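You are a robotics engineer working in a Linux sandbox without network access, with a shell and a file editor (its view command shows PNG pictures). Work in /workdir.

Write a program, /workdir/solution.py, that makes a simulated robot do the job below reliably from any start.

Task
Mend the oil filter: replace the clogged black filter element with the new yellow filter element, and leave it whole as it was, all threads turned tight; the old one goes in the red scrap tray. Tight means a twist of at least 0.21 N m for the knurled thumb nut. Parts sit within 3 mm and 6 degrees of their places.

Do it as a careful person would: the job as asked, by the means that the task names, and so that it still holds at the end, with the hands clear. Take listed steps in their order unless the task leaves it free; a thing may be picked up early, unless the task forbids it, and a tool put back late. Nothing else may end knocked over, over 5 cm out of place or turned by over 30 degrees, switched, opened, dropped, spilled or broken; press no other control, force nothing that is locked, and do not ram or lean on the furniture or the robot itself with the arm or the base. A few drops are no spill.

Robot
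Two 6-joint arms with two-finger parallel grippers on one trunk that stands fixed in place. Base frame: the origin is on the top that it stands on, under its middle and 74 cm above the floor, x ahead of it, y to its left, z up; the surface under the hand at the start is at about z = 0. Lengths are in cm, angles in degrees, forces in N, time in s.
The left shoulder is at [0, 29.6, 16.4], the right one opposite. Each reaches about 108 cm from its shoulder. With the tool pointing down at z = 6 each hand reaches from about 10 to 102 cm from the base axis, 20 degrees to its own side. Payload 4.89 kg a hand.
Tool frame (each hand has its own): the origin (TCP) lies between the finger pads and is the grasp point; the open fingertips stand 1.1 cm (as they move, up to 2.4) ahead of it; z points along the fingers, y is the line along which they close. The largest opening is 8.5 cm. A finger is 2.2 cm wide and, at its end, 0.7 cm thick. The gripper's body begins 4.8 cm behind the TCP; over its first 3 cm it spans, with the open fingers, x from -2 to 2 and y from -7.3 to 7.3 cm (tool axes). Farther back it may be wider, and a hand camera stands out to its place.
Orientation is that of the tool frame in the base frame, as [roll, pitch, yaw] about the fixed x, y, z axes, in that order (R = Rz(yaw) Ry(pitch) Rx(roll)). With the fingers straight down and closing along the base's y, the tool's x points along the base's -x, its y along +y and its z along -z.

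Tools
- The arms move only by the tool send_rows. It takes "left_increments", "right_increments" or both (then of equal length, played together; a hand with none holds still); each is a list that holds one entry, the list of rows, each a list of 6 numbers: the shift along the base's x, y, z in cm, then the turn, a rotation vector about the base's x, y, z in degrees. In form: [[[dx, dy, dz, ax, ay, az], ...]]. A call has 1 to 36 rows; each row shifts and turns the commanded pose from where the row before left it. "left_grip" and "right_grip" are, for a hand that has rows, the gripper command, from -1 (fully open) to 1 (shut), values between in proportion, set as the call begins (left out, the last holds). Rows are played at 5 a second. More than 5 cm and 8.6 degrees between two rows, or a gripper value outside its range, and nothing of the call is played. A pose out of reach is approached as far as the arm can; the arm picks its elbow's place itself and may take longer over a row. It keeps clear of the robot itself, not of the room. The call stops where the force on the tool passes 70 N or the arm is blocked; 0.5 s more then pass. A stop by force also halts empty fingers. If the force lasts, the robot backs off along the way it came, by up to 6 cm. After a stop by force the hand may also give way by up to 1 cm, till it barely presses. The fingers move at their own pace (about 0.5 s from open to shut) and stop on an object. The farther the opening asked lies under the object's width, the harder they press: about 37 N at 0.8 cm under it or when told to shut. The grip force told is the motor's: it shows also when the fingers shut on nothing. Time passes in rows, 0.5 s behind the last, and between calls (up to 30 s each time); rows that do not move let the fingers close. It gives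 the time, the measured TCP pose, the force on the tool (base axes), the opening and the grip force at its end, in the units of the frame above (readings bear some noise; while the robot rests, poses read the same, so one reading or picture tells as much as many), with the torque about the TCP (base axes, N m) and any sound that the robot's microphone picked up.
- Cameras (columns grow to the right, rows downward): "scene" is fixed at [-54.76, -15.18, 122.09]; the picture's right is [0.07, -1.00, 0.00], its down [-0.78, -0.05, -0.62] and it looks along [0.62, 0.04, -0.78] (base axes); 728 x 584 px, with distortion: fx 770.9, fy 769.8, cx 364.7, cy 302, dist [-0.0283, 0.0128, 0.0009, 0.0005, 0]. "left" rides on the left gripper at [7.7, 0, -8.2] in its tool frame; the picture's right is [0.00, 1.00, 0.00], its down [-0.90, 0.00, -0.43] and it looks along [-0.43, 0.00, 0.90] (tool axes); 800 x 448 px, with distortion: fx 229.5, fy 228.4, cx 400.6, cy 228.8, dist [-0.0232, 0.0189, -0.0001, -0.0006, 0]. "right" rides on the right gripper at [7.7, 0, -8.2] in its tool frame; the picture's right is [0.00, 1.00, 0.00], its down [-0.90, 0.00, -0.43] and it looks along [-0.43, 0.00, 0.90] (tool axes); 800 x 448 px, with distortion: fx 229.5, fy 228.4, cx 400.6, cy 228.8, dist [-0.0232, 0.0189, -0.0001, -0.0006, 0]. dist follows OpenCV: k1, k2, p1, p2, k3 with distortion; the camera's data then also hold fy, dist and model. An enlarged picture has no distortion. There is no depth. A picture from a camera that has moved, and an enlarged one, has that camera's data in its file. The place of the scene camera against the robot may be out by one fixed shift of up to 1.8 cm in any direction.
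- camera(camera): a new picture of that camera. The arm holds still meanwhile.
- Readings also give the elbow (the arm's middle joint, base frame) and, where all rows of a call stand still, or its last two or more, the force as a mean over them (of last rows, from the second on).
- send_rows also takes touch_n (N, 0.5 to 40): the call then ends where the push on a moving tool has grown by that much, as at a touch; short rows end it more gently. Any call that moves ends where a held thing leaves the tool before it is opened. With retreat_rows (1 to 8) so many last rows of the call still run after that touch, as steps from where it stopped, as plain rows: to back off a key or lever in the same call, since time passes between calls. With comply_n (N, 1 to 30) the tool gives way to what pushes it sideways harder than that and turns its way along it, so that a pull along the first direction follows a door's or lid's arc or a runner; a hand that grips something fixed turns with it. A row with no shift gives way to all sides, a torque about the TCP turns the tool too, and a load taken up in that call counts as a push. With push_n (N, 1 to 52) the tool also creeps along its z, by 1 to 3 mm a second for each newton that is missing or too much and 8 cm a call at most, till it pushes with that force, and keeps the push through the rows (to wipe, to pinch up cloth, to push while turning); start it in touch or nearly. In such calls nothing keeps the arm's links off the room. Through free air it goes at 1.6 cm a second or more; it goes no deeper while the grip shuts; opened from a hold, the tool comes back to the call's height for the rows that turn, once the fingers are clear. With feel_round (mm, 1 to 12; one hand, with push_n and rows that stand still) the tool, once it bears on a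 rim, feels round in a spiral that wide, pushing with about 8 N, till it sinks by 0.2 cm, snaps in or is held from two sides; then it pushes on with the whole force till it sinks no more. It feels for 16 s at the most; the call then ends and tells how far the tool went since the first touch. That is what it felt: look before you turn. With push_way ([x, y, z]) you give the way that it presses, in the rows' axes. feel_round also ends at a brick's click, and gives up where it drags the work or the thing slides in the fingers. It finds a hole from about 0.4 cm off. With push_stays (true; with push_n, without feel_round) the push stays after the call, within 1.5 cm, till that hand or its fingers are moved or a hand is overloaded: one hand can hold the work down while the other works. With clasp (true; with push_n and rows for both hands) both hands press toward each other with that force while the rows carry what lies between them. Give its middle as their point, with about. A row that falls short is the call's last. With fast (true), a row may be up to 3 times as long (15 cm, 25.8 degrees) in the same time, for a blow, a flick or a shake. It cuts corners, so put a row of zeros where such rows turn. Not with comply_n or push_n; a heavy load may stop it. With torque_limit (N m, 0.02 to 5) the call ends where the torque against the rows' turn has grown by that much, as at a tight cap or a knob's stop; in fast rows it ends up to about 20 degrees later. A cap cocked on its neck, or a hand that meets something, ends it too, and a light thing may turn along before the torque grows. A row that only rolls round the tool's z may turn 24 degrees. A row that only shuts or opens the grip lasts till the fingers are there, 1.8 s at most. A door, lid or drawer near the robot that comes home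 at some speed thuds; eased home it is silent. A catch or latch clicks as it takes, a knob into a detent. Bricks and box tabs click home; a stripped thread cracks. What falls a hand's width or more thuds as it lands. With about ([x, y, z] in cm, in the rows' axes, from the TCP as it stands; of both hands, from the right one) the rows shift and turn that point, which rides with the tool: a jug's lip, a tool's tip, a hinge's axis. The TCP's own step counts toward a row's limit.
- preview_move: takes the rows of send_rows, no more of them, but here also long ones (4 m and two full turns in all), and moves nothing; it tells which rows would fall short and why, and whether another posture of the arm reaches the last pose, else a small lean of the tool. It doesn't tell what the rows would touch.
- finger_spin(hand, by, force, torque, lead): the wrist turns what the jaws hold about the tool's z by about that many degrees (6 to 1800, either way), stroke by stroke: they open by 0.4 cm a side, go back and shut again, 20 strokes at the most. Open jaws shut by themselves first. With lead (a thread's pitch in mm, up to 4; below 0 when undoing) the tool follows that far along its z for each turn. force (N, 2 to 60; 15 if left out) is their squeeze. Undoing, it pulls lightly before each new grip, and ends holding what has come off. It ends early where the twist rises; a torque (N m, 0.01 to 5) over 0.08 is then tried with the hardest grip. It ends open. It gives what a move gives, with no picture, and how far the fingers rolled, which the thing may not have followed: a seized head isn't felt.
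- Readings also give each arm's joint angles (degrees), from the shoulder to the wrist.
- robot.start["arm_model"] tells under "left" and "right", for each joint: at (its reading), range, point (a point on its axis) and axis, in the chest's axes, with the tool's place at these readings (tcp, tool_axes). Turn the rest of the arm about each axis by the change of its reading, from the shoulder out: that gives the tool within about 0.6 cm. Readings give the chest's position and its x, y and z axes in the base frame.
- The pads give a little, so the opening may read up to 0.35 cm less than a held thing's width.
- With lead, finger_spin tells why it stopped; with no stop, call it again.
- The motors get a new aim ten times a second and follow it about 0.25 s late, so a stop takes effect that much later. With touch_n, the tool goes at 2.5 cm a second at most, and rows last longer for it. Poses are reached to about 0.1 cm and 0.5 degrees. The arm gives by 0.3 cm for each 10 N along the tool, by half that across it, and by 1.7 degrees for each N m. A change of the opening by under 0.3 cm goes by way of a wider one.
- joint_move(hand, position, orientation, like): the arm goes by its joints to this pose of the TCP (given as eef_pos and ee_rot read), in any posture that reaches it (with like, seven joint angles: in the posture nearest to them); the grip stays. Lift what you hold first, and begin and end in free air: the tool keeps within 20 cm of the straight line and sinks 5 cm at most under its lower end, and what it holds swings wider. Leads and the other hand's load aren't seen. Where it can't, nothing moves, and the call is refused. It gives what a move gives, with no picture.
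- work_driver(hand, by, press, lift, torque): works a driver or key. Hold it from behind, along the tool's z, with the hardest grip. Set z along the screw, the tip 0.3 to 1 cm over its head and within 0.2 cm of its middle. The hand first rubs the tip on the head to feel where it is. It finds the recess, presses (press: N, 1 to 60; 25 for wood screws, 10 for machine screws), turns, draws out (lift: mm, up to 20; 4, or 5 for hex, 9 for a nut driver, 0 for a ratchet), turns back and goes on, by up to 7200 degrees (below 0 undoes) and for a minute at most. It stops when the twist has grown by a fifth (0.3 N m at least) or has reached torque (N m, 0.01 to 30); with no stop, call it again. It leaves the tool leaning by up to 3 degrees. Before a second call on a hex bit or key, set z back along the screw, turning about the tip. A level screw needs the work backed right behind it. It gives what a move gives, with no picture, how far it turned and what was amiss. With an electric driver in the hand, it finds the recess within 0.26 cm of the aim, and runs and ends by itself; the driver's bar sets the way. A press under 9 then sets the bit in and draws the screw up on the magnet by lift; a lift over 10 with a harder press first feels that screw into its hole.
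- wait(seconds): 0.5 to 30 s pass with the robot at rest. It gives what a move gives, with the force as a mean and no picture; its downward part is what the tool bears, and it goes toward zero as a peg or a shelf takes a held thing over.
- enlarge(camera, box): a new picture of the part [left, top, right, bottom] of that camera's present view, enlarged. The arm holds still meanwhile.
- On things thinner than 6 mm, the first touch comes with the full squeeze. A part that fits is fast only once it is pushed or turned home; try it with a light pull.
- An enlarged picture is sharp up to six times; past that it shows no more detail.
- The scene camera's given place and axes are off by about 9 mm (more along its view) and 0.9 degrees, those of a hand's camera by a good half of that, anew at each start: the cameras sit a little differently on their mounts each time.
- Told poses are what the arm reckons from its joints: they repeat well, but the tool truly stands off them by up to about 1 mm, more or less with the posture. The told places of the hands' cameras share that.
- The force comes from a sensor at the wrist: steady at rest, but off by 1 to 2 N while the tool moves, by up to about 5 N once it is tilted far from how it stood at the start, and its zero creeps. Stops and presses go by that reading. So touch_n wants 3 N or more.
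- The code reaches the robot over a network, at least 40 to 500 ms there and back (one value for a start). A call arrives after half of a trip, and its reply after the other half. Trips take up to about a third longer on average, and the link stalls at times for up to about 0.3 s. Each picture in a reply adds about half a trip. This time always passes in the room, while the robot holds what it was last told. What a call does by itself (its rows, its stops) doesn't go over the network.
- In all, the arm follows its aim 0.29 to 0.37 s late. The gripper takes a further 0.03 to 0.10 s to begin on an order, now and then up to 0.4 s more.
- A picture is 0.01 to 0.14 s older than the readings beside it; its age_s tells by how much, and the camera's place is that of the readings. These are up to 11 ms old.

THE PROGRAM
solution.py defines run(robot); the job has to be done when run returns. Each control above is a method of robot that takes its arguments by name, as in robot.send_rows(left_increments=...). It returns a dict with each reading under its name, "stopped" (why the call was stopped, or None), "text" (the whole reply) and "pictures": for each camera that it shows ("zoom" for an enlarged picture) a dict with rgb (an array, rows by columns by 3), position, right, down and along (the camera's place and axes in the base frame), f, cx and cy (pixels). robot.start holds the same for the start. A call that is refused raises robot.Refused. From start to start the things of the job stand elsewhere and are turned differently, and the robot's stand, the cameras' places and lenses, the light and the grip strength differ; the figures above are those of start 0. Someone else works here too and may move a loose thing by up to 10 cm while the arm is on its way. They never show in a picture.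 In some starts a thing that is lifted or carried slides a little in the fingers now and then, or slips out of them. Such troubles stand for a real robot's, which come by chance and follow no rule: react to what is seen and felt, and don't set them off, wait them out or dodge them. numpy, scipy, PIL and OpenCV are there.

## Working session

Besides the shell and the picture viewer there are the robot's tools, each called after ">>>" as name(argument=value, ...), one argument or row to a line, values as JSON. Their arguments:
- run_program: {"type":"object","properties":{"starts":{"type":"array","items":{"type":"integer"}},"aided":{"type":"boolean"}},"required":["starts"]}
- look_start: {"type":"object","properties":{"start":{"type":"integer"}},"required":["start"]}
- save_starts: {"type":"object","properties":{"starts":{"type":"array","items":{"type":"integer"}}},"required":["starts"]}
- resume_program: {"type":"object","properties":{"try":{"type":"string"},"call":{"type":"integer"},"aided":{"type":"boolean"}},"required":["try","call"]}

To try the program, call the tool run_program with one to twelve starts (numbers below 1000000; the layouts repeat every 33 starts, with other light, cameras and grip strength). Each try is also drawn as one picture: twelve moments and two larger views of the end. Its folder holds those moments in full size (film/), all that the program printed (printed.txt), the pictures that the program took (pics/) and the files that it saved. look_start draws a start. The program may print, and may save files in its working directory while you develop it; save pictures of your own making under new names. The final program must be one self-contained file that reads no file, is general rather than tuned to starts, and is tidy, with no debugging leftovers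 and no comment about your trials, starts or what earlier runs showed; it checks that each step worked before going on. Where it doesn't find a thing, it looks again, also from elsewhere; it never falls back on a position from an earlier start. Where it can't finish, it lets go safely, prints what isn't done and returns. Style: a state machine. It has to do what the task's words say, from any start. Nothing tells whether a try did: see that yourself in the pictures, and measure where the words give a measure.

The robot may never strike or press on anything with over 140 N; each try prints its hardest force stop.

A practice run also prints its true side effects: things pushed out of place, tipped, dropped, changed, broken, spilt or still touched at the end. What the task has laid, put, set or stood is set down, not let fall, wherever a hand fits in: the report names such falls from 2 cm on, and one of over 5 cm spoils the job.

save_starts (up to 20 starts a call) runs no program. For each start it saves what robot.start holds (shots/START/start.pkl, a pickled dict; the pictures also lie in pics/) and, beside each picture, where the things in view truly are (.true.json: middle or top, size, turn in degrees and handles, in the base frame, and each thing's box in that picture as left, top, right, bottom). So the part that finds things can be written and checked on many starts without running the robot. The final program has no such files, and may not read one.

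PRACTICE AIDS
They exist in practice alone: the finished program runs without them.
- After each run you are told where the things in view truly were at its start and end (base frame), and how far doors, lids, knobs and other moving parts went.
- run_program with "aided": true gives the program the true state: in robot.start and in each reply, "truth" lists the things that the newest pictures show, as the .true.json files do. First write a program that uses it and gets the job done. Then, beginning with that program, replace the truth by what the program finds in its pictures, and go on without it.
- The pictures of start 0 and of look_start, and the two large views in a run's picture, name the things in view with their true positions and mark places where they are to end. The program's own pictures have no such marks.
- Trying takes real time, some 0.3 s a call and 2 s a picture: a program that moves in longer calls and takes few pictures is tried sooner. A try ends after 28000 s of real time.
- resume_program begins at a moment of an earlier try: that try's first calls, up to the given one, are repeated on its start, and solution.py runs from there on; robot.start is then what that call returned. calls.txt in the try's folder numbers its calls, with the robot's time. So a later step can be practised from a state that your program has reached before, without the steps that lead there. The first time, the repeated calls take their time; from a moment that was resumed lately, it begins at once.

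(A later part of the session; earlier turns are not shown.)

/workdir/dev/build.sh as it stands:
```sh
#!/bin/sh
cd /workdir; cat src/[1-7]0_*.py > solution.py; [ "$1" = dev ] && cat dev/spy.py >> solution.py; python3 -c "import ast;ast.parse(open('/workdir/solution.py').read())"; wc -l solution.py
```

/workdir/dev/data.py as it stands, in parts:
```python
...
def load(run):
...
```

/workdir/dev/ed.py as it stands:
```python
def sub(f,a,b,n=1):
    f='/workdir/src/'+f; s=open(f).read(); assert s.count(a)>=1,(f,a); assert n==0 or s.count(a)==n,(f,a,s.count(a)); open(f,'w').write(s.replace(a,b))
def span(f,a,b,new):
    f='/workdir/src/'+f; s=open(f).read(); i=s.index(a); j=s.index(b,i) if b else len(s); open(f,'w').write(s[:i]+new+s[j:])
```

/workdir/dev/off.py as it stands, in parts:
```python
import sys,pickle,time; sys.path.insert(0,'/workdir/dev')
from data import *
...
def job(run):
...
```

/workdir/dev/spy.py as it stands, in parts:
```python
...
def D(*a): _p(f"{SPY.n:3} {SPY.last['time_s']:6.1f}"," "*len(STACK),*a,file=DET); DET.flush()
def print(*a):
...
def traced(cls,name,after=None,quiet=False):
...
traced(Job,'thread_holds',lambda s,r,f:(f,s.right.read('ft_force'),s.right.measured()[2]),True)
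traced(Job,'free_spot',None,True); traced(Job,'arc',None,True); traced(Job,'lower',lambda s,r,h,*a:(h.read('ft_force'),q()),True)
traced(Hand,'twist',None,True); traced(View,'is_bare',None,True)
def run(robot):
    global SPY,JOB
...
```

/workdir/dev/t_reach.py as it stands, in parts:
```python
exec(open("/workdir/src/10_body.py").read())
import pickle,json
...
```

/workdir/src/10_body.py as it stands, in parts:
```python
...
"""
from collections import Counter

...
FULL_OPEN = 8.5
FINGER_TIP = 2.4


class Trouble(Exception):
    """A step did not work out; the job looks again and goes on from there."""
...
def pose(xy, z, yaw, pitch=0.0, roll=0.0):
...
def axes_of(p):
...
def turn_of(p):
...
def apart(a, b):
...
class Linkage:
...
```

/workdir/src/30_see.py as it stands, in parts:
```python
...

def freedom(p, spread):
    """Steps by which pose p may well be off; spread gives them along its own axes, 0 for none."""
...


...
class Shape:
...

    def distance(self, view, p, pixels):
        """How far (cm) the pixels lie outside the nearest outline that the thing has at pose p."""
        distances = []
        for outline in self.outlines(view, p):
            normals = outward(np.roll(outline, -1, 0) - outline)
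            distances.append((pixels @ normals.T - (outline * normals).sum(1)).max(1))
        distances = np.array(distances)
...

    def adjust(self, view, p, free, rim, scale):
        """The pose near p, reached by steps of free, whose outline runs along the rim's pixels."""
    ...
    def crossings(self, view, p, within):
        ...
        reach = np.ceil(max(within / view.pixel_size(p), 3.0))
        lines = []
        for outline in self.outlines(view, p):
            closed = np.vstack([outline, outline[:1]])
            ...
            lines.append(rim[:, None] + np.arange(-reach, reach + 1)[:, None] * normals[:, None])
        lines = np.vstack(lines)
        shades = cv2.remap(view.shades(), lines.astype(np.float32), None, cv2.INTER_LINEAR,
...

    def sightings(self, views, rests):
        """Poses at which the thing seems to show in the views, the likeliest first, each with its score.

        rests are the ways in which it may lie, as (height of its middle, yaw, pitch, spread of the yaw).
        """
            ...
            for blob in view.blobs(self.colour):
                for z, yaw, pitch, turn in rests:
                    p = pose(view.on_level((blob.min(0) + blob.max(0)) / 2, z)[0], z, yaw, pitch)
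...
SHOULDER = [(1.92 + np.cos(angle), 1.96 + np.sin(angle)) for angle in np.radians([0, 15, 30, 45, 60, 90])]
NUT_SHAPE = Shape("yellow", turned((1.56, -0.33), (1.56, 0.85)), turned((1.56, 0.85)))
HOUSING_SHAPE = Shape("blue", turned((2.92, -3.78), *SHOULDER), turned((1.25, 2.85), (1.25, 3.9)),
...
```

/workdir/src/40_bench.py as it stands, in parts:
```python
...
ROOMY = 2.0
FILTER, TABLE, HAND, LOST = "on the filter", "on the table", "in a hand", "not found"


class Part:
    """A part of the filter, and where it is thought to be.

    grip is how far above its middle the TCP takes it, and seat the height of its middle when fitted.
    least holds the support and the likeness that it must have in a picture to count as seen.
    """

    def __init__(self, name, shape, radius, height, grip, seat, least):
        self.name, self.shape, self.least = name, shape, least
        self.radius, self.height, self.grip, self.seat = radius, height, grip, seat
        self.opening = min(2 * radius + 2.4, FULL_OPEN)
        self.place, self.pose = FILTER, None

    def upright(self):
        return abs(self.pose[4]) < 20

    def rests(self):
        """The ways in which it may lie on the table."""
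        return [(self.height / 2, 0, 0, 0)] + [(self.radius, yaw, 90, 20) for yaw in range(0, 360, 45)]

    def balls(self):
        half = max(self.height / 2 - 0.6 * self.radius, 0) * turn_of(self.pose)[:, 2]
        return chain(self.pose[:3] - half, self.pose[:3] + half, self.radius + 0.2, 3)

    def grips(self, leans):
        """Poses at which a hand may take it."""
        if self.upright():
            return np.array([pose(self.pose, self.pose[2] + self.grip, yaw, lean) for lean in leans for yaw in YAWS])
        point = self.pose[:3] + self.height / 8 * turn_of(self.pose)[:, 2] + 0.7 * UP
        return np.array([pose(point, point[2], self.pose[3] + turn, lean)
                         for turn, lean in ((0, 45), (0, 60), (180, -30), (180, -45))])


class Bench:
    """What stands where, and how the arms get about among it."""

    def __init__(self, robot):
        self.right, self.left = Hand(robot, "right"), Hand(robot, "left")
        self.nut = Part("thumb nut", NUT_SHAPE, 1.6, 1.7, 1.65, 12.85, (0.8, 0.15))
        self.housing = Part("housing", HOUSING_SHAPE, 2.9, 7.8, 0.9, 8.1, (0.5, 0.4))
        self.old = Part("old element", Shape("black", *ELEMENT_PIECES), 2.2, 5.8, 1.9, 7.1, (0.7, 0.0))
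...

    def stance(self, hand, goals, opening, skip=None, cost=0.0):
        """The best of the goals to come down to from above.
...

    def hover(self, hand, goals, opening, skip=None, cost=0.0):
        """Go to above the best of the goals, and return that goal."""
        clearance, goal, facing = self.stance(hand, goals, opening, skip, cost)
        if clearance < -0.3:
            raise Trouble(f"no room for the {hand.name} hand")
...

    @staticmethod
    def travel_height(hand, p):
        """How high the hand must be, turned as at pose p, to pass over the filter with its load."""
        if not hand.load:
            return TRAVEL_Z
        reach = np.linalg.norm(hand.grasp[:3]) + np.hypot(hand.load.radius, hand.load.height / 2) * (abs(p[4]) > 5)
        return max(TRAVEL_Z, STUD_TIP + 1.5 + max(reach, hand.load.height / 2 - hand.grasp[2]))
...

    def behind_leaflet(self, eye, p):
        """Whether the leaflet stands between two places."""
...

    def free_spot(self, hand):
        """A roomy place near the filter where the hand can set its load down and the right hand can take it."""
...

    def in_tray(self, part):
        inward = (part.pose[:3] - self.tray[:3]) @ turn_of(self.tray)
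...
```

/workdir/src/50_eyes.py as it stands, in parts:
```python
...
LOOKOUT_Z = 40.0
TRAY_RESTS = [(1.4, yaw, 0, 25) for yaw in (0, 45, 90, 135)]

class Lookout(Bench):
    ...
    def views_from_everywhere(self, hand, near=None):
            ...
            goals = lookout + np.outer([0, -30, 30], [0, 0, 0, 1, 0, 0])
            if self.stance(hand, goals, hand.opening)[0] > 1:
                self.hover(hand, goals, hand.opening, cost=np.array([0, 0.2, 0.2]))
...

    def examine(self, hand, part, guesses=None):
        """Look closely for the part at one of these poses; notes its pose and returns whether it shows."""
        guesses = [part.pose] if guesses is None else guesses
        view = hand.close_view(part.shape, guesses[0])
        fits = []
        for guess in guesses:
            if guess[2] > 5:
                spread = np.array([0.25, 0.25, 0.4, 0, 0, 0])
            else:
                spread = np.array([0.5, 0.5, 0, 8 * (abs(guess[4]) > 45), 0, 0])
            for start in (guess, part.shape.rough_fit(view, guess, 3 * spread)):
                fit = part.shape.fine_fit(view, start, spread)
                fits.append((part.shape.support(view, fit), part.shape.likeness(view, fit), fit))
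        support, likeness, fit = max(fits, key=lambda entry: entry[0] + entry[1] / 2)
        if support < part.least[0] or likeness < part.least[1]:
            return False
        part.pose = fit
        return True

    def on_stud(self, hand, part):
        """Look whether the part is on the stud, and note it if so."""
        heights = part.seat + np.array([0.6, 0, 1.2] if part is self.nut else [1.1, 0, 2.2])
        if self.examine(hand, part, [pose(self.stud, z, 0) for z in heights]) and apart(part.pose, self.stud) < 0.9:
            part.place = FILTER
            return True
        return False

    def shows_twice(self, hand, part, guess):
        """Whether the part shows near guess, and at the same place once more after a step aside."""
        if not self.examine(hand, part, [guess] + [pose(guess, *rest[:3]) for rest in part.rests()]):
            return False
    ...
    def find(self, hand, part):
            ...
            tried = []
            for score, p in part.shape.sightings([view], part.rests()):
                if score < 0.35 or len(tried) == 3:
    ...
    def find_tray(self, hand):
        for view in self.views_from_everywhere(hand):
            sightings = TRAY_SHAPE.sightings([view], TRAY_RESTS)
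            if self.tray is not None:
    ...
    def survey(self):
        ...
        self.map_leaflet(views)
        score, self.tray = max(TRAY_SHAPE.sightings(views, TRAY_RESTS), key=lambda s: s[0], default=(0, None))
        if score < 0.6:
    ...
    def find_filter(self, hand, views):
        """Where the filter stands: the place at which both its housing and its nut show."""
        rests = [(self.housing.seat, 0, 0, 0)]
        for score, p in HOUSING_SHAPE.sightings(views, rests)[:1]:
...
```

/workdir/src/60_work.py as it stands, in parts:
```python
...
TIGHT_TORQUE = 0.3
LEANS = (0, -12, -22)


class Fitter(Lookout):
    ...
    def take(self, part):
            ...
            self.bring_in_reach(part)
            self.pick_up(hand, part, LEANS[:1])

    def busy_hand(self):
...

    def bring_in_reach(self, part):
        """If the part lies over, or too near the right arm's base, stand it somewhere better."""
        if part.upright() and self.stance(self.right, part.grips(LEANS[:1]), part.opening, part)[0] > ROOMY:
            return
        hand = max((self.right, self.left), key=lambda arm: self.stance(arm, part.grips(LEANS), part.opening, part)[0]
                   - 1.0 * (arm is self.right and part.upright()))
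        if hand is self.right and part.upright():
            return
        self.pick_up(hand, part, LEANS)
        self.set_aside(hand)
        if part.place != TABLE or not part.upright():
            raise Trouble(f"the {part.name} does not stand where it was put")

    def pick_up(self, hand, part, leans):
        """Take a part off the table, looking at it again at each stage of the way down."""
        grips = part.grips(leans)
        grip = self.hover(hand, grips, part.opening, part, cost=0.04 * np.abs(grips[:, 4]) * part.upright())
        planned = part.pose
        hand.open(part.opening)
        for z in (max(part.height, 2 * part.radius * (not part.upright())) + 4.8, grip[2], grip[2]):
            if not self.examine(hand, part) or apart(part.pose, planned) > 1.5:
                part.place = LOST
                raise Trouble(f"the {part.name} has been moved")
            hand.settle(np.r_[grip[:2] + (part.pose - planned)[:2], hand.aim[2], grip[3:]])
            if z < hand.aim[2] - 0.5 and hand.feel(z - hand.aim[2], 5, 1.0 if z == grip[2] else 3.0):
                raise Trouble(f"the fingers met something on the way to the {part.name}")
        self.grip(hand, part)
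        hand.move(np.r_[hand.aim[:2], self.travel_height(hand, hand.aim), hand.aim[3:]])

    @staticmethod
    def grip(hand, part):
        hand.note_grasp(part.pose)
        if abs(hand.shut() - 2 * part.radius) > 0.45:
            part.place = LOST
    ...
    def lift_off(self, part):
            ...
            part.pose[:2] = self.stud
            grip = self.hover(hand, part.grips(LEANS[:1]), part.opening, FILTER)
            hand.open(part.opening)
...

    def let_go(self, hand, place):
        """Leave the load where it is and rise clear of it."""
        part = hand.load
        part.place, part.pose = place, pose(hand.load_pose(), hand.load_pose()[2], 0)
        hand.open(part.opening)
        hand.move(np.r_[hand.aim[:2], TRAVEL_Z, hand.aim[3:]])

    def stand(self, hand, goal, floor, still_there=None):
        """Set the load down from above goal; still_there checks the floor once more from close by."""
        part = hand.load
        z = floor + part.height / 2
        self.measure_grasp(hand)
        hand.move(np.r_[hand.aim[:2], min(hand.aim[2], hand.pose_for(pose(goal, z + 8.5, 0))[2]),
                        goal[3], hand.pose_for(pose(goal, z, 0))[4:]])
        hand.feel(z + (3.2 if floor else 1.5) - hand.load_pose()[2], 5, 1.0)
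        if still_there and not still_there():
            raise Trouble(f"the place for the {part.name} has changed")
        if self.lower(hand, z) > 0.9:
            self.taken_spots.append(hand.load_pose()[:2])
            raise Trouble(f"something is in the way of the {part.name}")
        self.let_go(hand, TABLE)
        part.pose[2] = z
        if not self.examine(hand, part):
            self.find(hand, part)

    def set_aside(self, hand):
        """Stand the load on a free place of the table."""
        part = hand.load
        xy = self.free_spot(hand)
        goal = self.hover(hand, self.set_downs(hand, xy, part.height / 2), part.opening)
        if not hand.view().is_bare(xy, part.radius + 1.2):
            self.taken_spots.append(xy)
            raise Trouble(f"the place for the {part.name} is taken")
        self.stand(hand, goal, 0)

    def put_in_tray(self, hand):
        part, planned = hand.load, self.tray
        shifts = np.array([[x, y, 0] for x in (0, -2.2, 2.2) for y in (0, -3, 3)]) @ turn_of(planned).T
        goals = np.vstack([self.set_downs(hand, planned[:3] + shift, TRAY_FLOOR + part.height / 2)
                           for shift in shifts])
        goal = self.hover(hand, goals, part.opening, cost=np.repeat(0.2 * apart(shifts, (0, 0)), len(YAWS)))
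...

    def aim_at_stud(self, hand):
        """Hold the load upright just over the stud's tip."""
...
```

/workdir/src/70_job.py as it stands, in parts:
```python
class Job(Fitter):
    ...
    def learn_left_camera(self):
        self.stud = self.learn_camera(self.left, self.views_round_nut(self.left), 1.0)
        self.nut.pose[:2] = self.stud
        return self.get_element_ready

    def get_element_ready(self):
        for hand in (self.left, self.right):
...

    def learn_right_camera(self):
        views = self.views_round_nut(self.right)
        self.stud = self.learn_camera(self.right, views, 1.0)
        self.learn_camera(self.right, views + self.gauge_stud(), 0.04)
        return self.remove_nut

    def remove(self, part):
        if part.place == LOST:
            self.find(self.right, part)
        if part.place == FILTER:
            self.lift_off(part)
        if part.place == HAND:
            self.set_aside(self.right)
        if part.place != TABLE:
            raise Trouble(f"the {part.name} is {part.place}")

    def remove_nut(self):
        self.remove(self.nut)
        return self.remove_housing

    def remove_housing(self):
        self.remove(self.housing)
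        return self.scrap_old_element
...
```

```bash
cd /workdir && python3 - <<'E'
import sys; sys.path.insert(0,'/workdir/dev')
from ed import *
span('40_bench.py','class Part:','class Bench','''class Part:
    """A part of the filter, and where it is thought to be.

    grip is how far above its middle the TCP takes it, and seat the height of its middle when fitted.
    least holds the support and the likeness that it must have in a picture to count as seen.
    The pitch of its pose is 0 when it stands, 90 when it lies and 180 when it is upside down.
    """

    def __init__(self, name, shape, radius, height, grip, seat, least):
        self.name, self.shape, self.least = name, shape, least
        self.radius, self.height, self.grip, self.seat = radius, height, grip, seat
        self.opening = min(2 * radius + 2.4, FULL_OPEN)
        self.place, self.pose = FILTER, None

    def upright(self):
        return abs(self.pose[4]) < 20

    def middle(self, pitch):
        """How high its middle is above what it rests on, at this pitch."""
        return self.radius if abs(abs(pitch) - 90) < 45 else self.height / 2

    def rests(self):
        """The ways in which it may rest on the table, as (height of its middle, yaw, pitch)."""
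        turns = [(0, 0)] + [(yaw, 90) for yaw in range(0, 360, 45)] + [(0, 180)] * (self.height < 2 * self.radius)
        return [(self.middle(pitch), yaw, pitch) for yaw, pitch in turns]

    def balls(self):
        half = max(self.height / 2 - 0.6 * self.radius, 0) * turn_of(self.pose)[:, 2]
        return chain(self.pose[:3] - half, self.pose[:3] + half, self.radius + 0.2, 3)

    def grips_from_above(self, p):
        """Poses at which a hand that points straight down takes it, when it stands at pose p."""
        return np.array([pose(p, p[2] + self.grip, yaw) for yaw in YAWS])

    def grips(self, p):
        """All poses at which a hand may take it at pose p, and what each costs.

        A hand that leans far toward a part's top end can stand it up; any other only moves it.
        """
        if abs(p[4]) < 20:
            grips = np.array([pose(p, p[2] + self.grip, yaw, lean) for lean in (0, -12, -22) for yaw in YAWS])
            return grips, 0.04 * np.abs(grips[:, 4])
        if abs(p[4]) > 135:
            turns = [(yaw, lean, 0) for lean in (45, 55, -35) for yaw in YAWS]
        else:
            top = p[3] + 180 * (p[4] < 0)
            turns = [(top, 45, 0), (top, 58, 0.1), (top + 180, -32, 0.1), (top + 180, -45, 0.2)]
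            turns += [(top + turn, lean, 1.4 + 0.01 * abs(lean)) for turn in (0, 180) for lean in (0, -20, 20)]
        turns = np.array(turns, float)
        lean = np.radians(turns[:, 1])
        point = p[:3] + self.height / 10 * turn_of(p)[:, 2]
        lowest = FINGER_TIP * np.cos(lean) + FINGER_HALF * np.abs(np.sin(lean))
        back = np.maximum((lowest + 0.25 - point[2]) / np.cos(lean), 0.3)
        grips = np.array([pose(point, point[2], yaw, pitch) for yaw, pitch, _ in turns])
        grips[:, :3] -= back[:, None] * axes_of(grips)[:, :, 2]
        return grips, turns[:, 2]


''')
sub('10_body.py','FINGER_TIP = 2.4\n','FINGER_TIP, FINGER_HALF = 2.4, 1.1\n')
span('40_bench.py','    def stance','    def hover','''    def clearances(self, hand, goals, opening, skip=None):
        """The room that the arm has when it comes down to each goal, for each way that the other arm may face."""
        other = self.other(hand)
        goals = hand.links.unwound(goals)
        tops = goals.copy()
        tops[:, 2] = np.maximum(tops[:, 2], TRAVEL_Z + 1)
        ways = np.linspace(goals, tops, 4).reshape(-1, 6)
        among_things = hand.links.clearance(ways, opening, self.obstacles(skip))
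        moving = np.concatenate(hand.links.balls(ways, opening)[:3], 1)
        from_other = [gap(moving, other.links.as_obstacle(other.links.rest_pose(facing)))
                      for facing in REST_FACINGS[other.name]]
        return np.minimum(among_things, from_other).reshape(-1, 4, len(goals)).min(1)

    def stance(self, hand, goals, opening, skip=None, cost=0.0):
        """The best of the goals to come down to from above."""
        other = self.other(hand)
        facings, goals = np.array(REST_FACINGS[other.name]), hand.links.unwound(goals)
        room = self.clearances(hand, goals, opening, skip)
        merit = np.where(room < -0.3, room - 10, np.minimum(room, ROOMY + 0.6)) - cost
        score = merit - 0.001 * np.abs(goals[:, 3] - hand.aim[3]) - 0.4 * (facings != other.resting)[:, None]
        way, best = np.unravel_index(score.argmax(), score.shape)
        return Stance(goals[best], facings[way], room[way, best], merit[way, best])

''')
sub('40_bench.py','''        clearance, goal, facing = self.stance(hand, goals, opening, skip, cost)
        if clearance < -0.3:''','''        goal, facing, room, _ = self.stance(hand, goals, opening, skip, cost)
        if room < -0.3:''')
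sub('40_bench.py','''FILTER, TABLE, HAND, LOST =''','''REST_FACINGS = {"left": (-45, -60, -75, -90), "right": (45, 60, 75, 90, -60, -75, -90)}
FILTER, TABLE, HAND, LOST =''')
sub('40_bench.py','''"not found"
''','''"not found"

Stance = namedtuple("Stance", "goal other_facing room merit")
''')
sub('10_body.py','import Counter','import Counter, namedtuple')
span('40_bench.py','    @staticmethod\n    def set_downs','    def behind_leaflet','''    @staticmethod
    def set_downs(hand, xy, z, pitch=0.0):
        """Poses of the hand that bring its load's middle to this place, at this pitch."""
        return np.array([hand.pose_for(pose(xy, z, yaw, pitch)) for yaw in YAWS])

''')
span('40_bench.py','    def free_spot','    def in_tray','''    def spots_for(self, part):
        """Free places for the part, the roomiest near the filter first."""
        things = np.vstack([self.obstacles()] + [[*arm.links.base[:2], 0, 12] for arm in (self.left, self.right)]
                           + [[*self.stud, 0, PLATE_RADIUS - 2], [*self.tray[:2], 0, TRAY_HALF[1]]]
                           + [[*xy, 0, 0] for xy in self.taken_spots])
        things = things[things[:, 2] < 16]
        spots = np.mgrid[8:52:2.0, -36:30:2.0].reshape(2, -1).T
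        room = (cdist(spots, things[:, :2]) - things[:, 3]).min(1) - part.radius
        order = np.argsort(0.3 * apart(spots, self.stud) + np.maximum(7 - room, 0) + 2 * np.maximum(4 - room, 0))
        return [xy for xy in spots[order][room[order] > 1.5] if not self.behind_leaflet((*self.stud, 3), (*xy, 3))]

    def free_spot(self, hand, pitch):
        """A place where the hand can set its load down at this pitch and the right hand can take it on.

        Returns it with the poses of the hand that will do there.
        """
        part = hand.load
        z = part.middle(pitch)
        spots = self.spots_for(part)
        for least in (ROOMY + 0.4, 0.8):
            for xy in spots[:12] + spots[12:300:3]:
                goals = self.set_downs(hand, xy, z, pitch)
                good = self.clearances(hand, goals, part.opening).max(0) > least - 0.6
                if not good.any():
                    continue
                if pitch:
                    retakes = np.vstack([part.grips(pose(xy, z, yaw, pitch))[0][:2] for yaw in YAWS])
                    good &= self.clearances(self.right, retakes, part.opening).max(0).reshape(-1, 2).max(1) > least - 0.6
                else:
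                    good &= self.stance(self.right, part.grips_from_above(pose(xy, z, 0)), part.opening).room > least
                if good.any():
                    return xy, goals[good]
        raise Trouble(f"no free place for the {part.name}")

''')
sub('50_eyes.py','hand.opening)[0] > 1','hand.opening).room > 1')
span('50_eyes.py','    def examine','    def on_stud','''    def examine(self, hand, part, guesses=None):
        """Look closely for the part at one of these poses; notes its pose and returns whether it shows.

        If it does not rest level, it may be propped up on something.
        """
        guesses = [part.pose] if guesses is None else guesses
        view = hand.close_view(part.shape, guesses[0])
        for propped in (0, 1):
            fits = []
            for guess in guesses:
                if apart(guess, self.stud) < 1.5:
                    spread = np.array([0.25, 0.25, 0.4, 0, 3 * propped, 3 * propped])
                else:
                    spread = np.array([0.5, 0.5, 0.3 * propped, 8 * (45 < abs(guess[4]) < 135), 4 * propped, 0])
                for start in (guess, part.shape.rough_fit(view, guess, 3 * spread)):
                    fit = part.shape.fine_fit(view, start, spread)
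                    fits.append((part.shape.support(view, fit), part.shape.likeness(view, fit), fit))
            support, likeness, fit = max(fits, key=lambda entry: entry[0] + entry[1] / 4)
            if support > part.least[0] and likeness > part.least[1]:
                part.pose = fit
                return True
            guesses = [fit]
        return False

''')
sub('50_eyes.py','[guess] + [pose(guess, *rest[:3]) for rest in part.rests()]','[guess] + [pose(guess, *rest) for rest in part.rests()]')
sub('50_eyes.py','[(1.4, yaw, 0, 25) for','[(1.4, yaw, 0) for')
sub('50_eyes.py','TRAY_SHAPE.sightings([view], TRAY_RESTS)','TRAY_SHAPE.sightings([view], TRAY_RESTS, 25)')
sub('50_eyes.py','TRAY_SHAPE.sightings(views, TRAY_RESTS)','TRAY_SHAPE.sightings(views, TRAY_RESTS, 25)')
sub('50_eyes.py','part.shape.sightings([view], part.rests())','part.shape.sightings([view], part.rests(), 20)')
sub('50_eyes.py','rests = [(self.housing.seat, 0, 0, 0)]','rests = [(self.housing.seat, 0, 0)]')
sub('30_see.py','def sightings(self, views, rests):','def sightings(self, views, rests, turn=0):')
sub('30_see.py','as (height of its middle, yaw, pitch, spread of the yaw).','as (height of its middle, yaw, pitch); turn is the yaw\'s spread.')
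sub('30_see.py','for z, yaw, pitch, turn in rests','for z, yaw, pitch in rests')
sub('50_eyes.py','''        if self.examine(hand, part, [pose(self.stud, z, 0) for z in heights]) and apart(part.pose, self.stud) < 0.9:
            part.place = FILTER
            return True
        return False
''','''        last = part.pose
        if self.examine(hand, part, [pose(self.stud, z, 0) for z in heights]) and apart(part.pose, self.stud) < 0.9:
            part.place = FILTER
            return True
        part.pose = last
        return False
''')
sub('60_work.py','LEANS = (0, -12, -22)\n','STEEPEST_LEAN = 62\n')
sub('60_work.py','            self.pick_up(hand, part, LEANS[:1])\n','            self.pick_up(hand, part, part.grips_from_above(part.pose))\n')
span('60_work.py','    def bring_in_reach','    @staticmethod\n    def grip','''    def bring_in_reach(self, part):
        """Move and turn a part on the table till it stands where the right hand can take it from above."""
        for least in (ROOMY, 0.5, 0.5, 0.5, 0.5):
            if part.place != TABLE:
                break
            above = self.stance(self.right, part.grips_from_above(part.pose), part.opening, part)
            if part.upright() and above.room > least and not self.in_tray(part):
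                return
            grips, cost = part.grips(part.pose)
            stances = {hand: self.stance(hand, grips, part.opening, part, cost + 0.3 * (hand is self.left))
                       for hand in (self.right, self.left)}
            hand = max(stances, key=lambda arm: stances[arm].merit)
            self.pick_up(hand, part, stances[hand].goal[None])
            self.set_aside(hand)
        raise Trouble(f"the {part.name} does not stand where it was put")

    def pick_up(self, hand, part, grips):
        """Take a part off the table, looking at it again from just above it and from between the fingers."""
        grip, planned = self.hover(hand, grips, part.opening, part), part.pose
        hand.open(part.opening)
        for height in (2 * part.middle(planned[4]) + 4.8, grip[2]):
            if hand.feel(height - hand.aim[2], 5, 1.0):
                part.place = LOST
                raise Trouble(f"the fingers met something on the way to the {part.name}")
            if not self.examine(hand, part) or apart(part.pose, planned) > 1.5:
                part.place = LOST
                raise Trouble(f"the {part.name} is not where it was")
            change = part.pose - planned
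            hand.settle(np.r_[grip[:2] + change[:2], hand.aim[2], grip[3] + change[3], grip[4:]], 0.1)
        self.grip(hand, part)
        hand.move(np.r_[hand.aim[:2], self.travel_height(hand, hand.aim), hand.aim[3:]])

''')
sub('60_work.py','part.grips(LEANS[:1]), part.opening, FILTER)','part.grips_from_above(part.pose), part.opening, FILTER)')
span('60_work.py','    def let_go','    def aim_at_stud','''    def let_go(self, hand, place):
        """Leave the load where it is and rise clear of it."""
        part = hand.load
        part.place, part.pose = place, hand.load_pose()
        hand.open(part.opening)
        hand.move(np.r_[hand.aim[:2], TRAVEL_Z, hand.aim[3:]])

    def stand(self, hand, target, still_there=None):
        """Lower the load to the pose target and let go; still_there checks the place once more from close by."""
        part = hand.load
        self.measure_grasp(hand)
        goal = hand.pose_for(target)
        hand.move(np.r_[goal[:2], min(hand.aim[2], goal[2] + 8.5), goal[3:]])
        blocked = hand.feel(goal[2] + 3.2 - hand.aim[2], 5, 1.0)
        if still_there and not still_there():
            raise Trouble(f"the place for the {part.name} has changed")
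        if blocked or self.lower(hand, target[2]) > 1.0:
            self.taken_spots.append(target[:2])
            raise Trouble(f"something is in the way of the {part.name}")
        self.let_go(hand, TABLE)
        part.pose[2:] = target[2:]
        if not self.examine(hand, part):
            self.find(hand, part)

    def set_aside(self, hand):
        """Put the load on a free place of the table: upright if the hand can lean that far, else on its side."""
        part = hand.load
        pitch = 0 if abs(hand.grasp[3]) < STEEPEST_LEAN else 90 * np.sign(hand.grasp[3])
        xy, goals = self.free_spot(hand, pitch)
        goal = self.hover(hand, goals, part.opening)
        if not hand.view().is_bare(xy, part.radius + 1.2):
            self.taken_spots.append(xy)
            raise Trouble(f"the place for the {part.name} is taken")
        self.stand(hand, pose(xy, part.middle(pitch), goal[3], pitch))

    def put_in_tray(self, hand):
        part, planned = hand.load, self.tray
        z = TRAY_FLOOR + part.height / 2
        shifts = np.array([[x, y, 0] for x in (0, -2.2, 2.2) for y in (0, -3, 3)]) @ turn_of(planned).T
        goals = np.vstack([self.set_downs(hand, planned[:3] + shift, z) for shift in shifts])
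        goal = self.hover(hand, goals, part.opening, cost=np.repeat(0.2 * apart(shifts, (0, 0)), len(YAWS)))
        above = hand.aim
        self.find_tray(hand)
        if apart(self.tray, planned) > 1.5 or apart(hand.aim, above) > 0.5:
            raise Trouble("the scrap tray has been moved")
        self.stand(hand, pose(hand.load_pose(), z, goal[3]), lambda: TRAY_SHAPE.likeness(hand.view(), self.tray) > 0.65)

''')
sub('70_job.py','''        self.nut.pose[:2] = self.stud
        return self.get_element_ready
''','''        self.nut.pose[:2] = self.stud
        return self.learn_right_camera
''')
span('70_job.py','    def get_element_ready','    def remove_nut','''    def learn_right_camera(self):
        views = self.views_round_nut(self.right)
        self.stud = self.learn_camera(self.right, views, 1.0)
        self.learn_camera(self.right, views + self.gauge_stud(), 0.04)
        return self.get_element_ready

    def get_element_ready(self):
        self.put_by(self.new)
        return self.remove_nut

    def put_by(self, part):
        """Get the part, from wherever it is, to stand on the table within the right hand's reach."""
        if part.place == LOST:
            self.find(self.busy_hand(), part)
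        if part.place == FILTER:
            self.lift_off(part)
        for hand in (self.left, self.right):
            if hand.load:
                self.set_aside(hand)
        self.bring_in_reach(part)

''')
sub('70_job.py','self.remove(','self.put_by(',0)
sub('60_work.py','''        for least in (ROOMY, 0.5, 0.5, 0.5, 0.5):''','''        for least in (ROOMY if part is self.new else 0.5, 0.5, 0.5, 0.5, 0.5):''')
E
grep -n "LEANS\|\[0\] >" src/*.py; python3 - <<'E'
s=open('/workdir/dev/spy.py').read()
s=s.replace('def run(robot):','''import os
DROPS=json.load(open('/workdir/dev/drop.json')) if os.path.exists('/workdir/dev/drop.json') else []
_follow=Hand.follow
def follow(self,poses,**k):
    poses=list(poses)
    if self.load and not k and poses[-1][2]>17 and len(poses)>3 and self.aim[2]>17:
        for d in DROPS:
            if d[0]==self.load.name and d[1] in "/".join(STACK):
                DROPS.remove(d); n=np.random.default_rng(SPY.n).integers(1,len(poses)-1) if len(d)<3 else d[2]
                _follow(self,poses[:n]); op=self.opening; D("TEST DROP",d,self.aim)
                self.play(poses[n:n+3],opening=op+1.2); self.play([self.aim],opening=0); self.opening=op
                raise Trouble("test drop")
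    return _follow(self,poses,**k)
Hand.follow=follow
def run(robot):''')
s=s.replace("traced(Job,'free_spot',None,True)","traced(Job,'free_spot',None,True); traced(Job,'bring_in_reach')")
open('/workdir/dev/spy.py','w').write(s)
E
dev/build.sh dev; python3 - <<'E'
import sys; sys.path.insert(0,'/workdir/dev')
from off import *
J=job('runs/019_start133'); J.new.place=FILTER
for part in (J.housing,J.new,J.nut):
  for p in ([31,-38,0,220,90,0],[31,-38,0,40,90,0],[14,-20,0,100,90,0],[38,5,0,0,90,0],[12,-25,0,0,180,0]):
    p=np.array(p,float); p[2]=part.middle(p[4]); part.pose=p; part.place=TABLE
    grips,cost=part.grips(p); t=time.time()
    st={h.name:J.stance(h,grips,part.opening,part,cost) for h in (J.right,J.left)}
    hn=max(st,key=lambda k:st[k].merit); h=getattr(J,hn); s=st[hn]
    h.measured=lambda s=s:s.goal; h.load=part; part.place=HAND; h.note_grasp(p)
    pitch=0 if abs(h.grasp[3])<62 else 90*np.sign(h.grasp[3])
    try: xy,goals=J.free_spot(h,pitch); r=(xy,len(goals),goals[0])
    except Trouble as e: r=e
    h.load=None
    print(part.name,p[[0,1,3,4]],hn,s.goal[2:5],round(s.room,1),h.grasp,pitch,r,round(time.time()-t,1))
  part.place=FILTER
E
```

```text
1615 solution.py
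housing [ 31. -38. 220.  90.] left [ 3.2 40.   0. ] 6.8 [  0.78   0.    -0.3  -90.  ] -90.0 (array([  8., -14.]), 5, array([   8.55,  -13.45,    3.2 , -135.  ,    0.  ,    0.  ])) 0.2
housing [ 31. -38.  40.  90.] right [ 3.11 40.   45.  ] 6.6 [-0.55 -0.   -0.85 45.  ] 0 (array([  8., -14.]), 3, array([  7.8 , -13.95,   4.89, -15.  , -45.  ,   0.  ])) 0.1
housing [ 14. -20. 100.  90.] right [  3.15 -80.   -32.  ] 2.4 [  0.66   0.    -0.71 -58.  ] 0 (array([  8., -14.]), 5, array([   7.75,  -14.  ,    4.84, -180.  ,   58.  ,    0.  ])) 0.1
housing [38.  5.  0. 90.] right [ 3.2 -0.   0. ] 3.5 [-0.78 -0.   -0.3  90.  ] 90.0 (array([  8., -14.]), 5, array([   7.22,  -14.  ,    3.2 , -180.  ,    0.  ,    0.  ])) 0.1
housing [ 12. -25.   0. 180.] right [ 3.33 15.   45.  ] 2.6 [ -0.55   0.     0.25 135.  ] 90.0 (array([  8., -14.]), 1, array([  8.55, -14.15,   3.11, -15.  , -45.  ,   0.  ])) 0.3
new element [ 31. -38. 220.  90.] left [ 2.65 40.    0.  ] 6.9 [  0.58   0.    -0.45 -90.  ] -90.0 (array([ 34., -26.]), 8, array([  34.41,  -25.59,    2.65, -135.  ,    0.  ,    0.  ])) 0.1
new element [ 31. -38.  40.  90.] right [ 2.72 40.   45.  ] 6.2 [-0.41 -0.   -1.15 45.  ] 0 (array([ 34., -26.]), 8, array([  34.37,  -25.63,    4.  , -135.  ,  -45.  ,    0.  ])) 0.1
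new element [ 14. -20. 100.  90.] right [  2.87 -80.   -32.  ] 2.8 [  0.49   0.    -1.1  -58.  ] 0 (array([ 34., -26.]), 6, array([ 34.  , -26.67,   3.9 , -90.  ,  58.  ,   0.  ])) 0.1
new element [38.  5.  0. 90.] right [2.65 0.   0.  ] 3.3 [-0.58  0.   -0.45 90.  ] 90.0 (array([ 34., -26.]), 9, array([ 34.  , -26.58,   2.65, -90.  ,   0.  ,   0.  ])) 0.1
new element [ 12. -25.   0. 180.] right [ 2.72 15.   45.  ] 2.9 [ -0.41   0.    -0.16 135.  ] 90.0 (array([ 34., -26.]), 1, array([ 34.  , -25.82,   2.6 ,  90.  , -45.  ,   0.  ])) 0.3
thumb nut [ 31. -38. 220.  90.] left [ 2.65 40.    0.  ] 7.1 [  0.17  -0.    -1.05 -90.  ] -90.0 (array([ 14., -22.]), 8, array([  14.17,  -22.  ,    2.65, -180.  ,    0.  ,    0.  ])) 0.2
thumb nut [ 31. -38.  40.  90.] right [ 2.72 40.   45.  ] 6.2 [-0.12  0.   -1.71 45.  ] 0 (array([ 32., -26.]), 8, array([  32.97,  -25.44,    2.14, -150.  ,  -45.  ,    0.  ])) 3.5
thumb nut [ 14. -20. 100.  90.] right [  2.72 100.    45.  ] 2.6 [-0.12  0.   -1.71 45.  ] 0 (array([ 32., -26.]), 8, array([  32.97,  -25.44,    2.14, -150.  ,  -45.  ,    0.  ])) 3.6
thumb nut [38.  5.  0. 90.] right [2.65 0.   0.  ] 3.6 [-0.17  0.   -1.05 90.  ] 90.0 (array([ 32., -26.]), 10, array([ 32.  , -26.17,   2.65, -90.  ,   0.  ,   0.  ])) 0.2
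thumb nut [ 12. -25.   0. 180.] right [ 2.72 15.   45.  ] 4.4 [ -0.12  -0.    -2.77 135.  ] 90.0 (array([ 10., -16.]), 1, array([  8.19, -15.51,   3.64, -15.  , -45.  ,   0.  ])) 0.6
```

```bash
cd /workdir && python3 - <<'E'
import sys; sys.path.insert(0,'/workdir/dev')
from ed import *
span('40_bench.py','        turns = np.array(turns, float)\n        lean','\n\nclass Bench','''        point = p[:3] + self.height / 10 * turn_of(p)[:, 2] * (abs(p[4]) < 135)
        return np.array([pad_at(point, yaw, lean) for yaw, lean, _ in turns]), np.array(turns)[:, 2]
''')
sub('40_bench.py','class Part:','''def pad_at(point, yaw, lean):
    """The pose that has the point as far inside the finger pads as the table under their tips allows."""
    grip = pose(point, point[2], yaw, lean)
    cosine, sine, height = np.cos(np.radians(lean)), np.sin(np.radians(abs(lean))), point[2] - 0.25
    from_side = min(height / (cosine + sine), FINGER_HALF)
    from_tip = min((height - from_side * sine) / cosine, FINGER_TIP - 0.3)
    grip[:3] -= axes_of(grip) @ (np.sign(-lean) * (FINGER_HALF - from_side), 0, FINGER_TIP - from_tip)
    return grip


class Part:''')
span('30_see.py','    def distance(self','    def adjust','''    def distance(self, view, p, pixels):
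        """How far (cm) the pixels lie outside the nearest outline that the thing has at pose p."""
        distances = np.array([outside(outline, pixels) for outline in self.outlines(view, p)])
        return distances[np.abs(distances).argmin(0), np.arange(len(pixels))] * view.pixel_size(p)

''')
sub('30_see.py','def freedom(p','''def outside(outline, pixels):
    """How far the pixels lie outside a convex outline."""
    normals = outward(np.roll(outline, -1, 0) - outline)
    return (pixels @ normals.T - (outline * normals).sum(1)).max(1)


def freedom(p''')
span('30_see.py','''        lines = []
        for outline in self.outlines(view, p):''','        lines = np.vstack(lines)','''        outlines, lines = self.outlines(view, p), []
        order = np.argsort([np.linalg.norm(piece.mean(0) - view.position) for piece in self.points(p)])
        for rank, piece in enumerate(order):
            closed = np.vstack([outlines[piece], outlines[piece][:1]])
            length = np.r_[0, np.cumsum(np.linalg.norm(np.diff(closed, axis=0), axis=1))]
            marks = np.arange(0, length[-1], max(0.16 / view.pixel_size(p), 1.0))
            rim = np.stack([np.interp(marks, length, closed[:, axis]) for axis in (0, 1)], 1)
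            normals = outward(np.roll(rim, -1, 0) - np.roll(rim, 1, 0))
            shown = np.ones(len(rim), bool)
            for nearer in order[:rank]:
                shown &= outside(outlines[nearer], rim) * view.pixel_size(p) > -0.06
            lines.append(rim[shown, None] + np.arange(-reach, reach + 1)[:, None] * normals[shown, None])
''')
sub('30_see.py','turned((1.56, 0.85)))','turned((1.56, 0.85)),\n                  turned((1.12, -0.85), (1.12, -0.33)))')
E
dev/build.sh dev; python3 - <<'E'
import sys; sys.path.insert(0,'/workdir/dev')
from off import *
for lean in (45,58,-32,0):
  for h in (.85,1.6,2.2):
    gp=pad_at(np.array([0,0,h]),30,lean); A=axes_of(gp)
    print(lean,h,(np.array([0,0,h])-gp[:3])@A,[round((gp[:3]+A@(x,0,2.4))[2],2) for x in(-1.1,1.1)])
E
cat dev/eval1.py | head -40
```

```text
1626 solution.py
45 0.85 [-0.68  0.    1.98] [np.float64(0.25), np.float64(1.81)]
45 1.6 [-0.15 -0.    1.45] [np.float64(0.25), np.float64(1.81)]
45 2.2 [0.   0.   0.74] [np.float64(0.25), np.float64(1.81)]
58 0.85 [-0.66 -0.    1.96] [np.float64(0.25), np.float64(2.12)]
58 1.6 [-0.12  0.    1.42] [np.float64(0.25), np.float64(2.12)]
58 2.2 [ 0.   -0.    0.48] [np.float64(0.25), np.float64(2.12)]
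-32 0.85 [ 0.66 -0.    1.96] [np.float64(1.42), np.float64(0.25)]
-32 1.6 [ 0.12 -0.    1.42] [np.float64(1.42), np.float64(0.25)]
-32 2.2 [-0.    0.    0.79] [np.float64(1.42), np.float64(0.25)]
0 0.85 [0.  0.  1.8] [np.float64(0.25), np.float64(0.25)]
0 1.6 [0.   0.   1.05] [np.float64(0.25), np.float64(0.25)]
0 2.2 [0.   0.   0.45] [np.float64(0.25), np.float64(0.25)]
from data import *
globals().update(lib('10','30'))
import time,re
np.set_printoptions(precision=2,suppress=True,linewidth=170)
S=dict(nut=NUT_SHAPE,hous=HOUSING_SHAPE,yellow=Shape('yellow',*ELEMENT_PIECES),black=Shape('black',*ELEMENT_PIECES))
E={}; rng=np.random.default_rng(0)
for run in ['012_start17','012_start23','013_start2','013_start11','013_start14','012_start2','013_start9']:
    L=load('../runs/'+run); w=colour_cast(pic(L[1]['path']))
    C=[l for l in L if l['tag'] in('calib','gauge nut')]
    if len(C)<6: continue
    A=[Rotation.from_euler('xyz',l['read']['right_ee_rot'],degrees=True).as_matrix()[:2,1] for l in C[4:]]
    st=np.linalg.solve(A,[a@l['read']['right_eef_pos'][:2] for a,l in zip(A,C[4:])]); bias=np.r_[st-T(C[0],'nut')['centre'][:2],0,0,0,0]; print('gauge',bias[:2],end=' ')
    p=np.r_[st,12.85,0,0,0]; t=time.time()
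    m,pl,q=calibrate(NUT_SHAPE,[View(pic(l['path']),np.zeros(6),w) for l in C],p,.04)
    m2,pl2,q2=calibrate(NUT_SHAPE,[View(pic(l['path']),np.zeros(6),w) for l in C[:4]],p+[.5,-.4,0,0,0,0],1)
    print(run,m,round(q,2),'| no gauge',m2,pl2[:2]-T(C[0],'nut')['centre'][:2],round(q2,2),round(time.time()-t,1))
    for l in L:
        if l['kind']!='enlarge' or l['cam']!='right' or l in C: continue
        k,n=l['tag'].split(); t=T(l,n)
        if not t: continue
        v=View(pic(l['path']),m,w); p=np.r_[t['centre'],0,0,0]+bias; t0=time.time()
        if k in('far','near','left','fitted'):
            f=S[n].fine_fit(v,p+np.r_[rng.normal(0,.3,2),0,0,0,0],(.5,.5,0,0,0,0)); k='free '+k
        else:
            R=Rotation.from_euler('xyz',l['read']['right_ee_rot'],degrees=True).as_matrix(); p[3:]=angles_of(R)
            f=S[n].fine_fit(v,p+np.r_[rng.normal(0,.07,2),rng.normal(0,.25),0,rng.normal(0,3),0],(.25,.1,.4,0,4,.7)); k='held' if k!='gripped' else k
        a=np.radians(p[3]); d=f[:3]-p[:3]
        if np.abs(d).max()>.25 or abs(f[4])>3: print('    BAD',l['path'],l['tag'],d,f[4:],round(S[n].support(v,f),2),round(S[n].support(v,p),2))
        E.setdefault((n,k),[]).append(np.r_[d[0]*np.cos(a)+d[1]*np.sin(a),-d[0]*np.sin(a)+d[1]*np.cos(a),d[2],f[4:],S[n].support(v,f),S[n].likeness(v,f),time.time()-t0])
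for k in sorted(E):
    e=np.array(E[k]); print(f'{k[0]:7}{k[1]:12}{len(e):3}','mean',e[:,:5].mean(0),'max',abs(e[:,:5]).max(0),'min',e[:,5:7].min(0),e[:,7].mean().round(2))
```

```bash
cd /workdir/dev && python3 eval1.py 2>&1 | cut -c1-200; echo '[["thumb nut","remove_nut"],["housing","remove_housing"],["old element","scrap_old"],["new element","fit_new"]]' > drop.json
```

```text
gauge [ 0.   -0.01] 012_start17 [-0.24 -0.02  0.33 -0.13 -0.15 -0.17] 1.0 | no gauge [-0.23 -0.02  0.36 -0.11 -0.14 -0.13] [ 0.1  -0.01] 1.0 1.8
gauge [0.01 0.  ] 012_start23 [ 0.18 -0.2  -0.73  0.27 -0.19 -0.47] 1.0 | no gauge [ 0.15 -0.18 -0.68  0.22 -0.25 -0.3 ] [-0.   -0.08] 1.0 1.8
    BAD ../runs/012_start23/pics/219_zoom.png near nut [0.19 0.41 0.  ] [0. 0.] 0.37 0.31
gauge [-0.03  0.03] 013_start2 [-0.54  0.24 -0.54  0.01 -0.04  0.39] 1.0 | no gauge [-0.54  0.16 -0.46  0.18 -0.06  0.27] [-0.05  0.02] 0.98 1.9
gauge [0.03 0.01] 013_start11 [-0.27  0.26  0.07 -0.52  0.06 -0.02] 1.0 | no gauge [-0.28  0.27  0.1  -0.55  0.01 -0.08] [0.1  0.01] 1.0 1.7
    BAD ../runs/013_start11/pics/172_zoom.png lifted yellow [-0.27  0.02  0.23] [-5.03 -0.16] 0.87 0.92
gauge [-0.05 -0.  ] 013_start14 [-0.14 -0.84 -0.13  0.27 -0.13 -0.26] 0.99 | no gauge [-0.17 -0.75 -0.06  0.06 -0.2  -0.03] [-0.01 -0.1 ] 1.0 1.9
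    BAD ../runs/013_start14/pics/206_zoom.png down hous [ 0.03 -0.08  0.06] [-3.22  0.08] 0.76 0.45
gauge [-0.04  0.03] 012_start2 [-0.49  0.22 -0.54  0.05  0.04  0.15] 1.0 | no gauge [-0.51  0.24 -0.53  0.01 -0.03  0.12] [-0.09  0.01] 1.0 1.9
gauge [ 0.03 -0.  ] 013_start9 [-0.26  0.25  0.91  0.15  0.28  0.36] 0.99 | no gauge [-0.28  0.21  0.98  0.27  0.23  0.18] [0.03 0.04] 1.0 1.6
    BAD ../runs/013_start9/pics/129_zoom.png near yellow [-0.36  1.01  0.  ] [0. 0.] 0.17 0.07
black  free far      6 mean [-0.01 -0.    0.    0.    0.  ] max [0.11 0.09 0.   0.   0.  ] min [0.98 0.47] 0.06
black  free left     6 mean [-0.04 -0.02  0.    0.    0.  ] max [0.19 0.14 0.   0.   0.  ] min [0.99 0.76] 0.07
black  gripped       6 mean [-0.02 -0.02  0.   -0.54  0.05] max [0.08 0.05 0.07 0.77 0.38] min [0.85 0.33] 0.09
black  held         12 mean [-0.02 -0.01 -0.02 -0.67 -0.01] max [0.09 0.14 0.09 1.13 0.42] min [0.92 0.42] 0.09
hous   free far     12 mean [-0.01 -0.03  0.    0.    0.  ] max [0.15 0.14 0.   0.   0.  ] min [0.68 0.88] 0.08
hous   free fitted   5 mean [-0.02 -0.    0.    0.    0.  ] max [0.17 0.07 0.   0.   0.  ] min [0.74 0.89] 0.08
hous   free left     6 mean [ 0.01 -0.03  0.    0.    0.  ] max [0.07 0.11 0.   0.   0.  ] min [0.71 0.88] 0.08
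hous   free near     5 mean [-0.04 -0.03  0.    0.    0.  ] max [0.1  0.09 0.   0.   0.  ] min [0.71 0.87] 0.08
hous   gripped      12 mean [-0.02 -0.04 -0.01 -0.81  0.12] max [0.09 0.11 0.04 2.27 0.27] min [0.66 0.65] 0.11
hous   held         33 mean [-0.02 -0.04 -0.01 -0.83 -0.02] max [0.14 0.11 0.09 3.22 1.13] min [0.7 0.7] 0.1
nut    free far      5 mean [ 0.06 -0.04  0.    0.    0.  ] max [0.19 0.1  0.   0.   0.  ] min [0.97 0.95] 0.06
nut    free fitted   5 mean [ 0.03 -0.01  0.    0.    0.  ] max [0.11 0.06 0.   0.   0.  ] min [0.98 0.92] 0.06
nut    free left     7 mean [ 0.05 -0.01  0.    0.    0.  ] max [0.18 0.1  0.   0.   0.  ] min [0.98 0.95] 0.06
nut    free near     5 mean [0.06 0.05 0.   0.   0.  ] max [0.19 0.41 0.   0.   0.  ] min [0.37 0.14] 0.06
nut    gripped       5 mean [ 0.05 -0.03 -0.04  0.11  0.01] max [0.12 0.08 0.1  1.03 0.47] min [0.97 0.93] 0.08
nut    held         34 mean [ 0.03  0.01 -0.02  0.34  0.03] max [0.16 0.12 0.13 1.34 1.12] min [0.94 0.83] 0.07
yellow free far      6 mean [ 0.02 -0.03  0.    0.    0.  ] max [0.11 0.15 0.   0.   0.  ] min [0.99 0.97] 0.06
yellow free fitted   5 mean [0.02 0.01 0.   0.   0.  ] max [0.13 0.06 0.   0.   0.  ] min [0.94 0.92] 0.06
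yellow free near     6 mean [-0.07  0.15  0.    0.    0.  ] max [0.36 1.01 0.   0.   0.  ] min [0.17 0.21] 0.06
yellow gripped       5 mean [-0.03 -0.05 -0.01 -0.24 -0.02] max [0.08 0.11 0.06 0.45 0.08] min [0.93 0.88] 0.09
yellow held         20 mean [-0.02 -0.03 -0.01 -0.33  0.08] max [0.27 0.12 0.23 5.03 0.84] min [0.79 0.83] 0.09
```

```bash
cd /workdir && mv dev/drop.json dev/drop_all.json
```

```text
(no output)
```

>>> run_program(
  starts=[134,133],
  aided=true,
)

```text
start 134: the program ran to its end; ended at 1421 s after 849 calls; force stops 0; side effects: none; picture: runs/020_start134/film.png
truly, at the start (base frame, cm): yellow filter element middle [6.6, -21.1, 2.9], turned 73.0 degrees; blue filter housing middle [11.0, 0.0, 8.1], turned -90.0 degrees; knurled thumb nut middle [11.0, 0.0, 12.8], turned -90.0 degrees; leaflet middle [35.4, -13.0, 13.3], turned -87.0 degrees
truly, at the end (base frame, cm): blue filter housing middle [11.0, 0.0, 8.1], turned -103.0 degrees; knurled thumb nut middle [11.0, 0.0, 12.8], turned 49.0 degrees; clogged black filter element middle [9.4, 17.6, 3.3], turned 150.0 degrees; red scrap tray top [9.1, 17.5, 0.4], turned -70.0 degrees
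165 Trouble: the thumb nut has not come off.
255 Trouble: the housing is not where it was.
462 Trouble: the thumb nut has not come tight.
557 Trouble: the thumb nut has not come tight.
652 Trouble: the thumb nut has not come tight.
747 Trouble: the thumb nut has not come tight.
849 Done: the new element is in, the nut is tight and the old element is in the tray.

start 133: the program ran to its end; ended at 351 s after 197 calls; force stops 0; side effects: none; picture: runs/020_start133/film.png
truly, at the start (base frame, cm): yellow filter element middle [25.8, -25.1, 2.9], turned -117.0 degrees; blue filter housing middle [26.0, -10.0, 8.1], turned -90.0 degrees; knurled thumb nut middle [26.0, -10.0, 12.8], turned -90.0 degrees; red scrap tray top [21.9, 14.4, 0.4], turned -92.0 degrees; leaflet middle [56.1, -12.8, 13.3], turned -84.0 degrees
truly, at the end (base frame, cm): yellow filter element middle [25.8, -25.1, 2.9], turned -117.0 degrees; blue filter housing middle [43.1, -17.6, 2.9], turned -137.0 degrees; knurled thumb nut middle [9.8, -14.1, 0.9], turned 135.0 degrees; clogged black filter element middle [26.0, -10.0, 7.1], turned -89.0 degrees; red scrap tray top [21.9, 14.4, 0.4], turned -92.0 degrees; leaflet middle [56.1, -12.8, 13.3], turned -84.0 degrees; red scrap tray middle [21.9, 14.4, 1.4], turned -92.0 degrees
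143 Trouble: the right arm stopped: stopped in row 4 (right hand): the held thing left the tool; the commanded pose is now the measured one.
171 Trouble: the place for the housing is taken.
174 Trouble: the place for the housing is taken.
177 Trouble: the place for the housing is taken.
180 Trouble: the place for the housing is taken.
183 Trouble: the place for the housing is taken.
186 Trouble: the place for the housing is taken.
188 Trouble: the right arm stopped: stopped in row 9 (right hand): the held thing left the tool; the commanded pose is now the measured one.
195 Trouble: no room for the right hand.
196 Trouble: no room for the right hand.
197 Not done: stopped at the step 'remove housing'.
197 The thumb nut is on the table.
197 The housing is on the table.
197 The old element is on the filter.
197 The new element is on the table.
```

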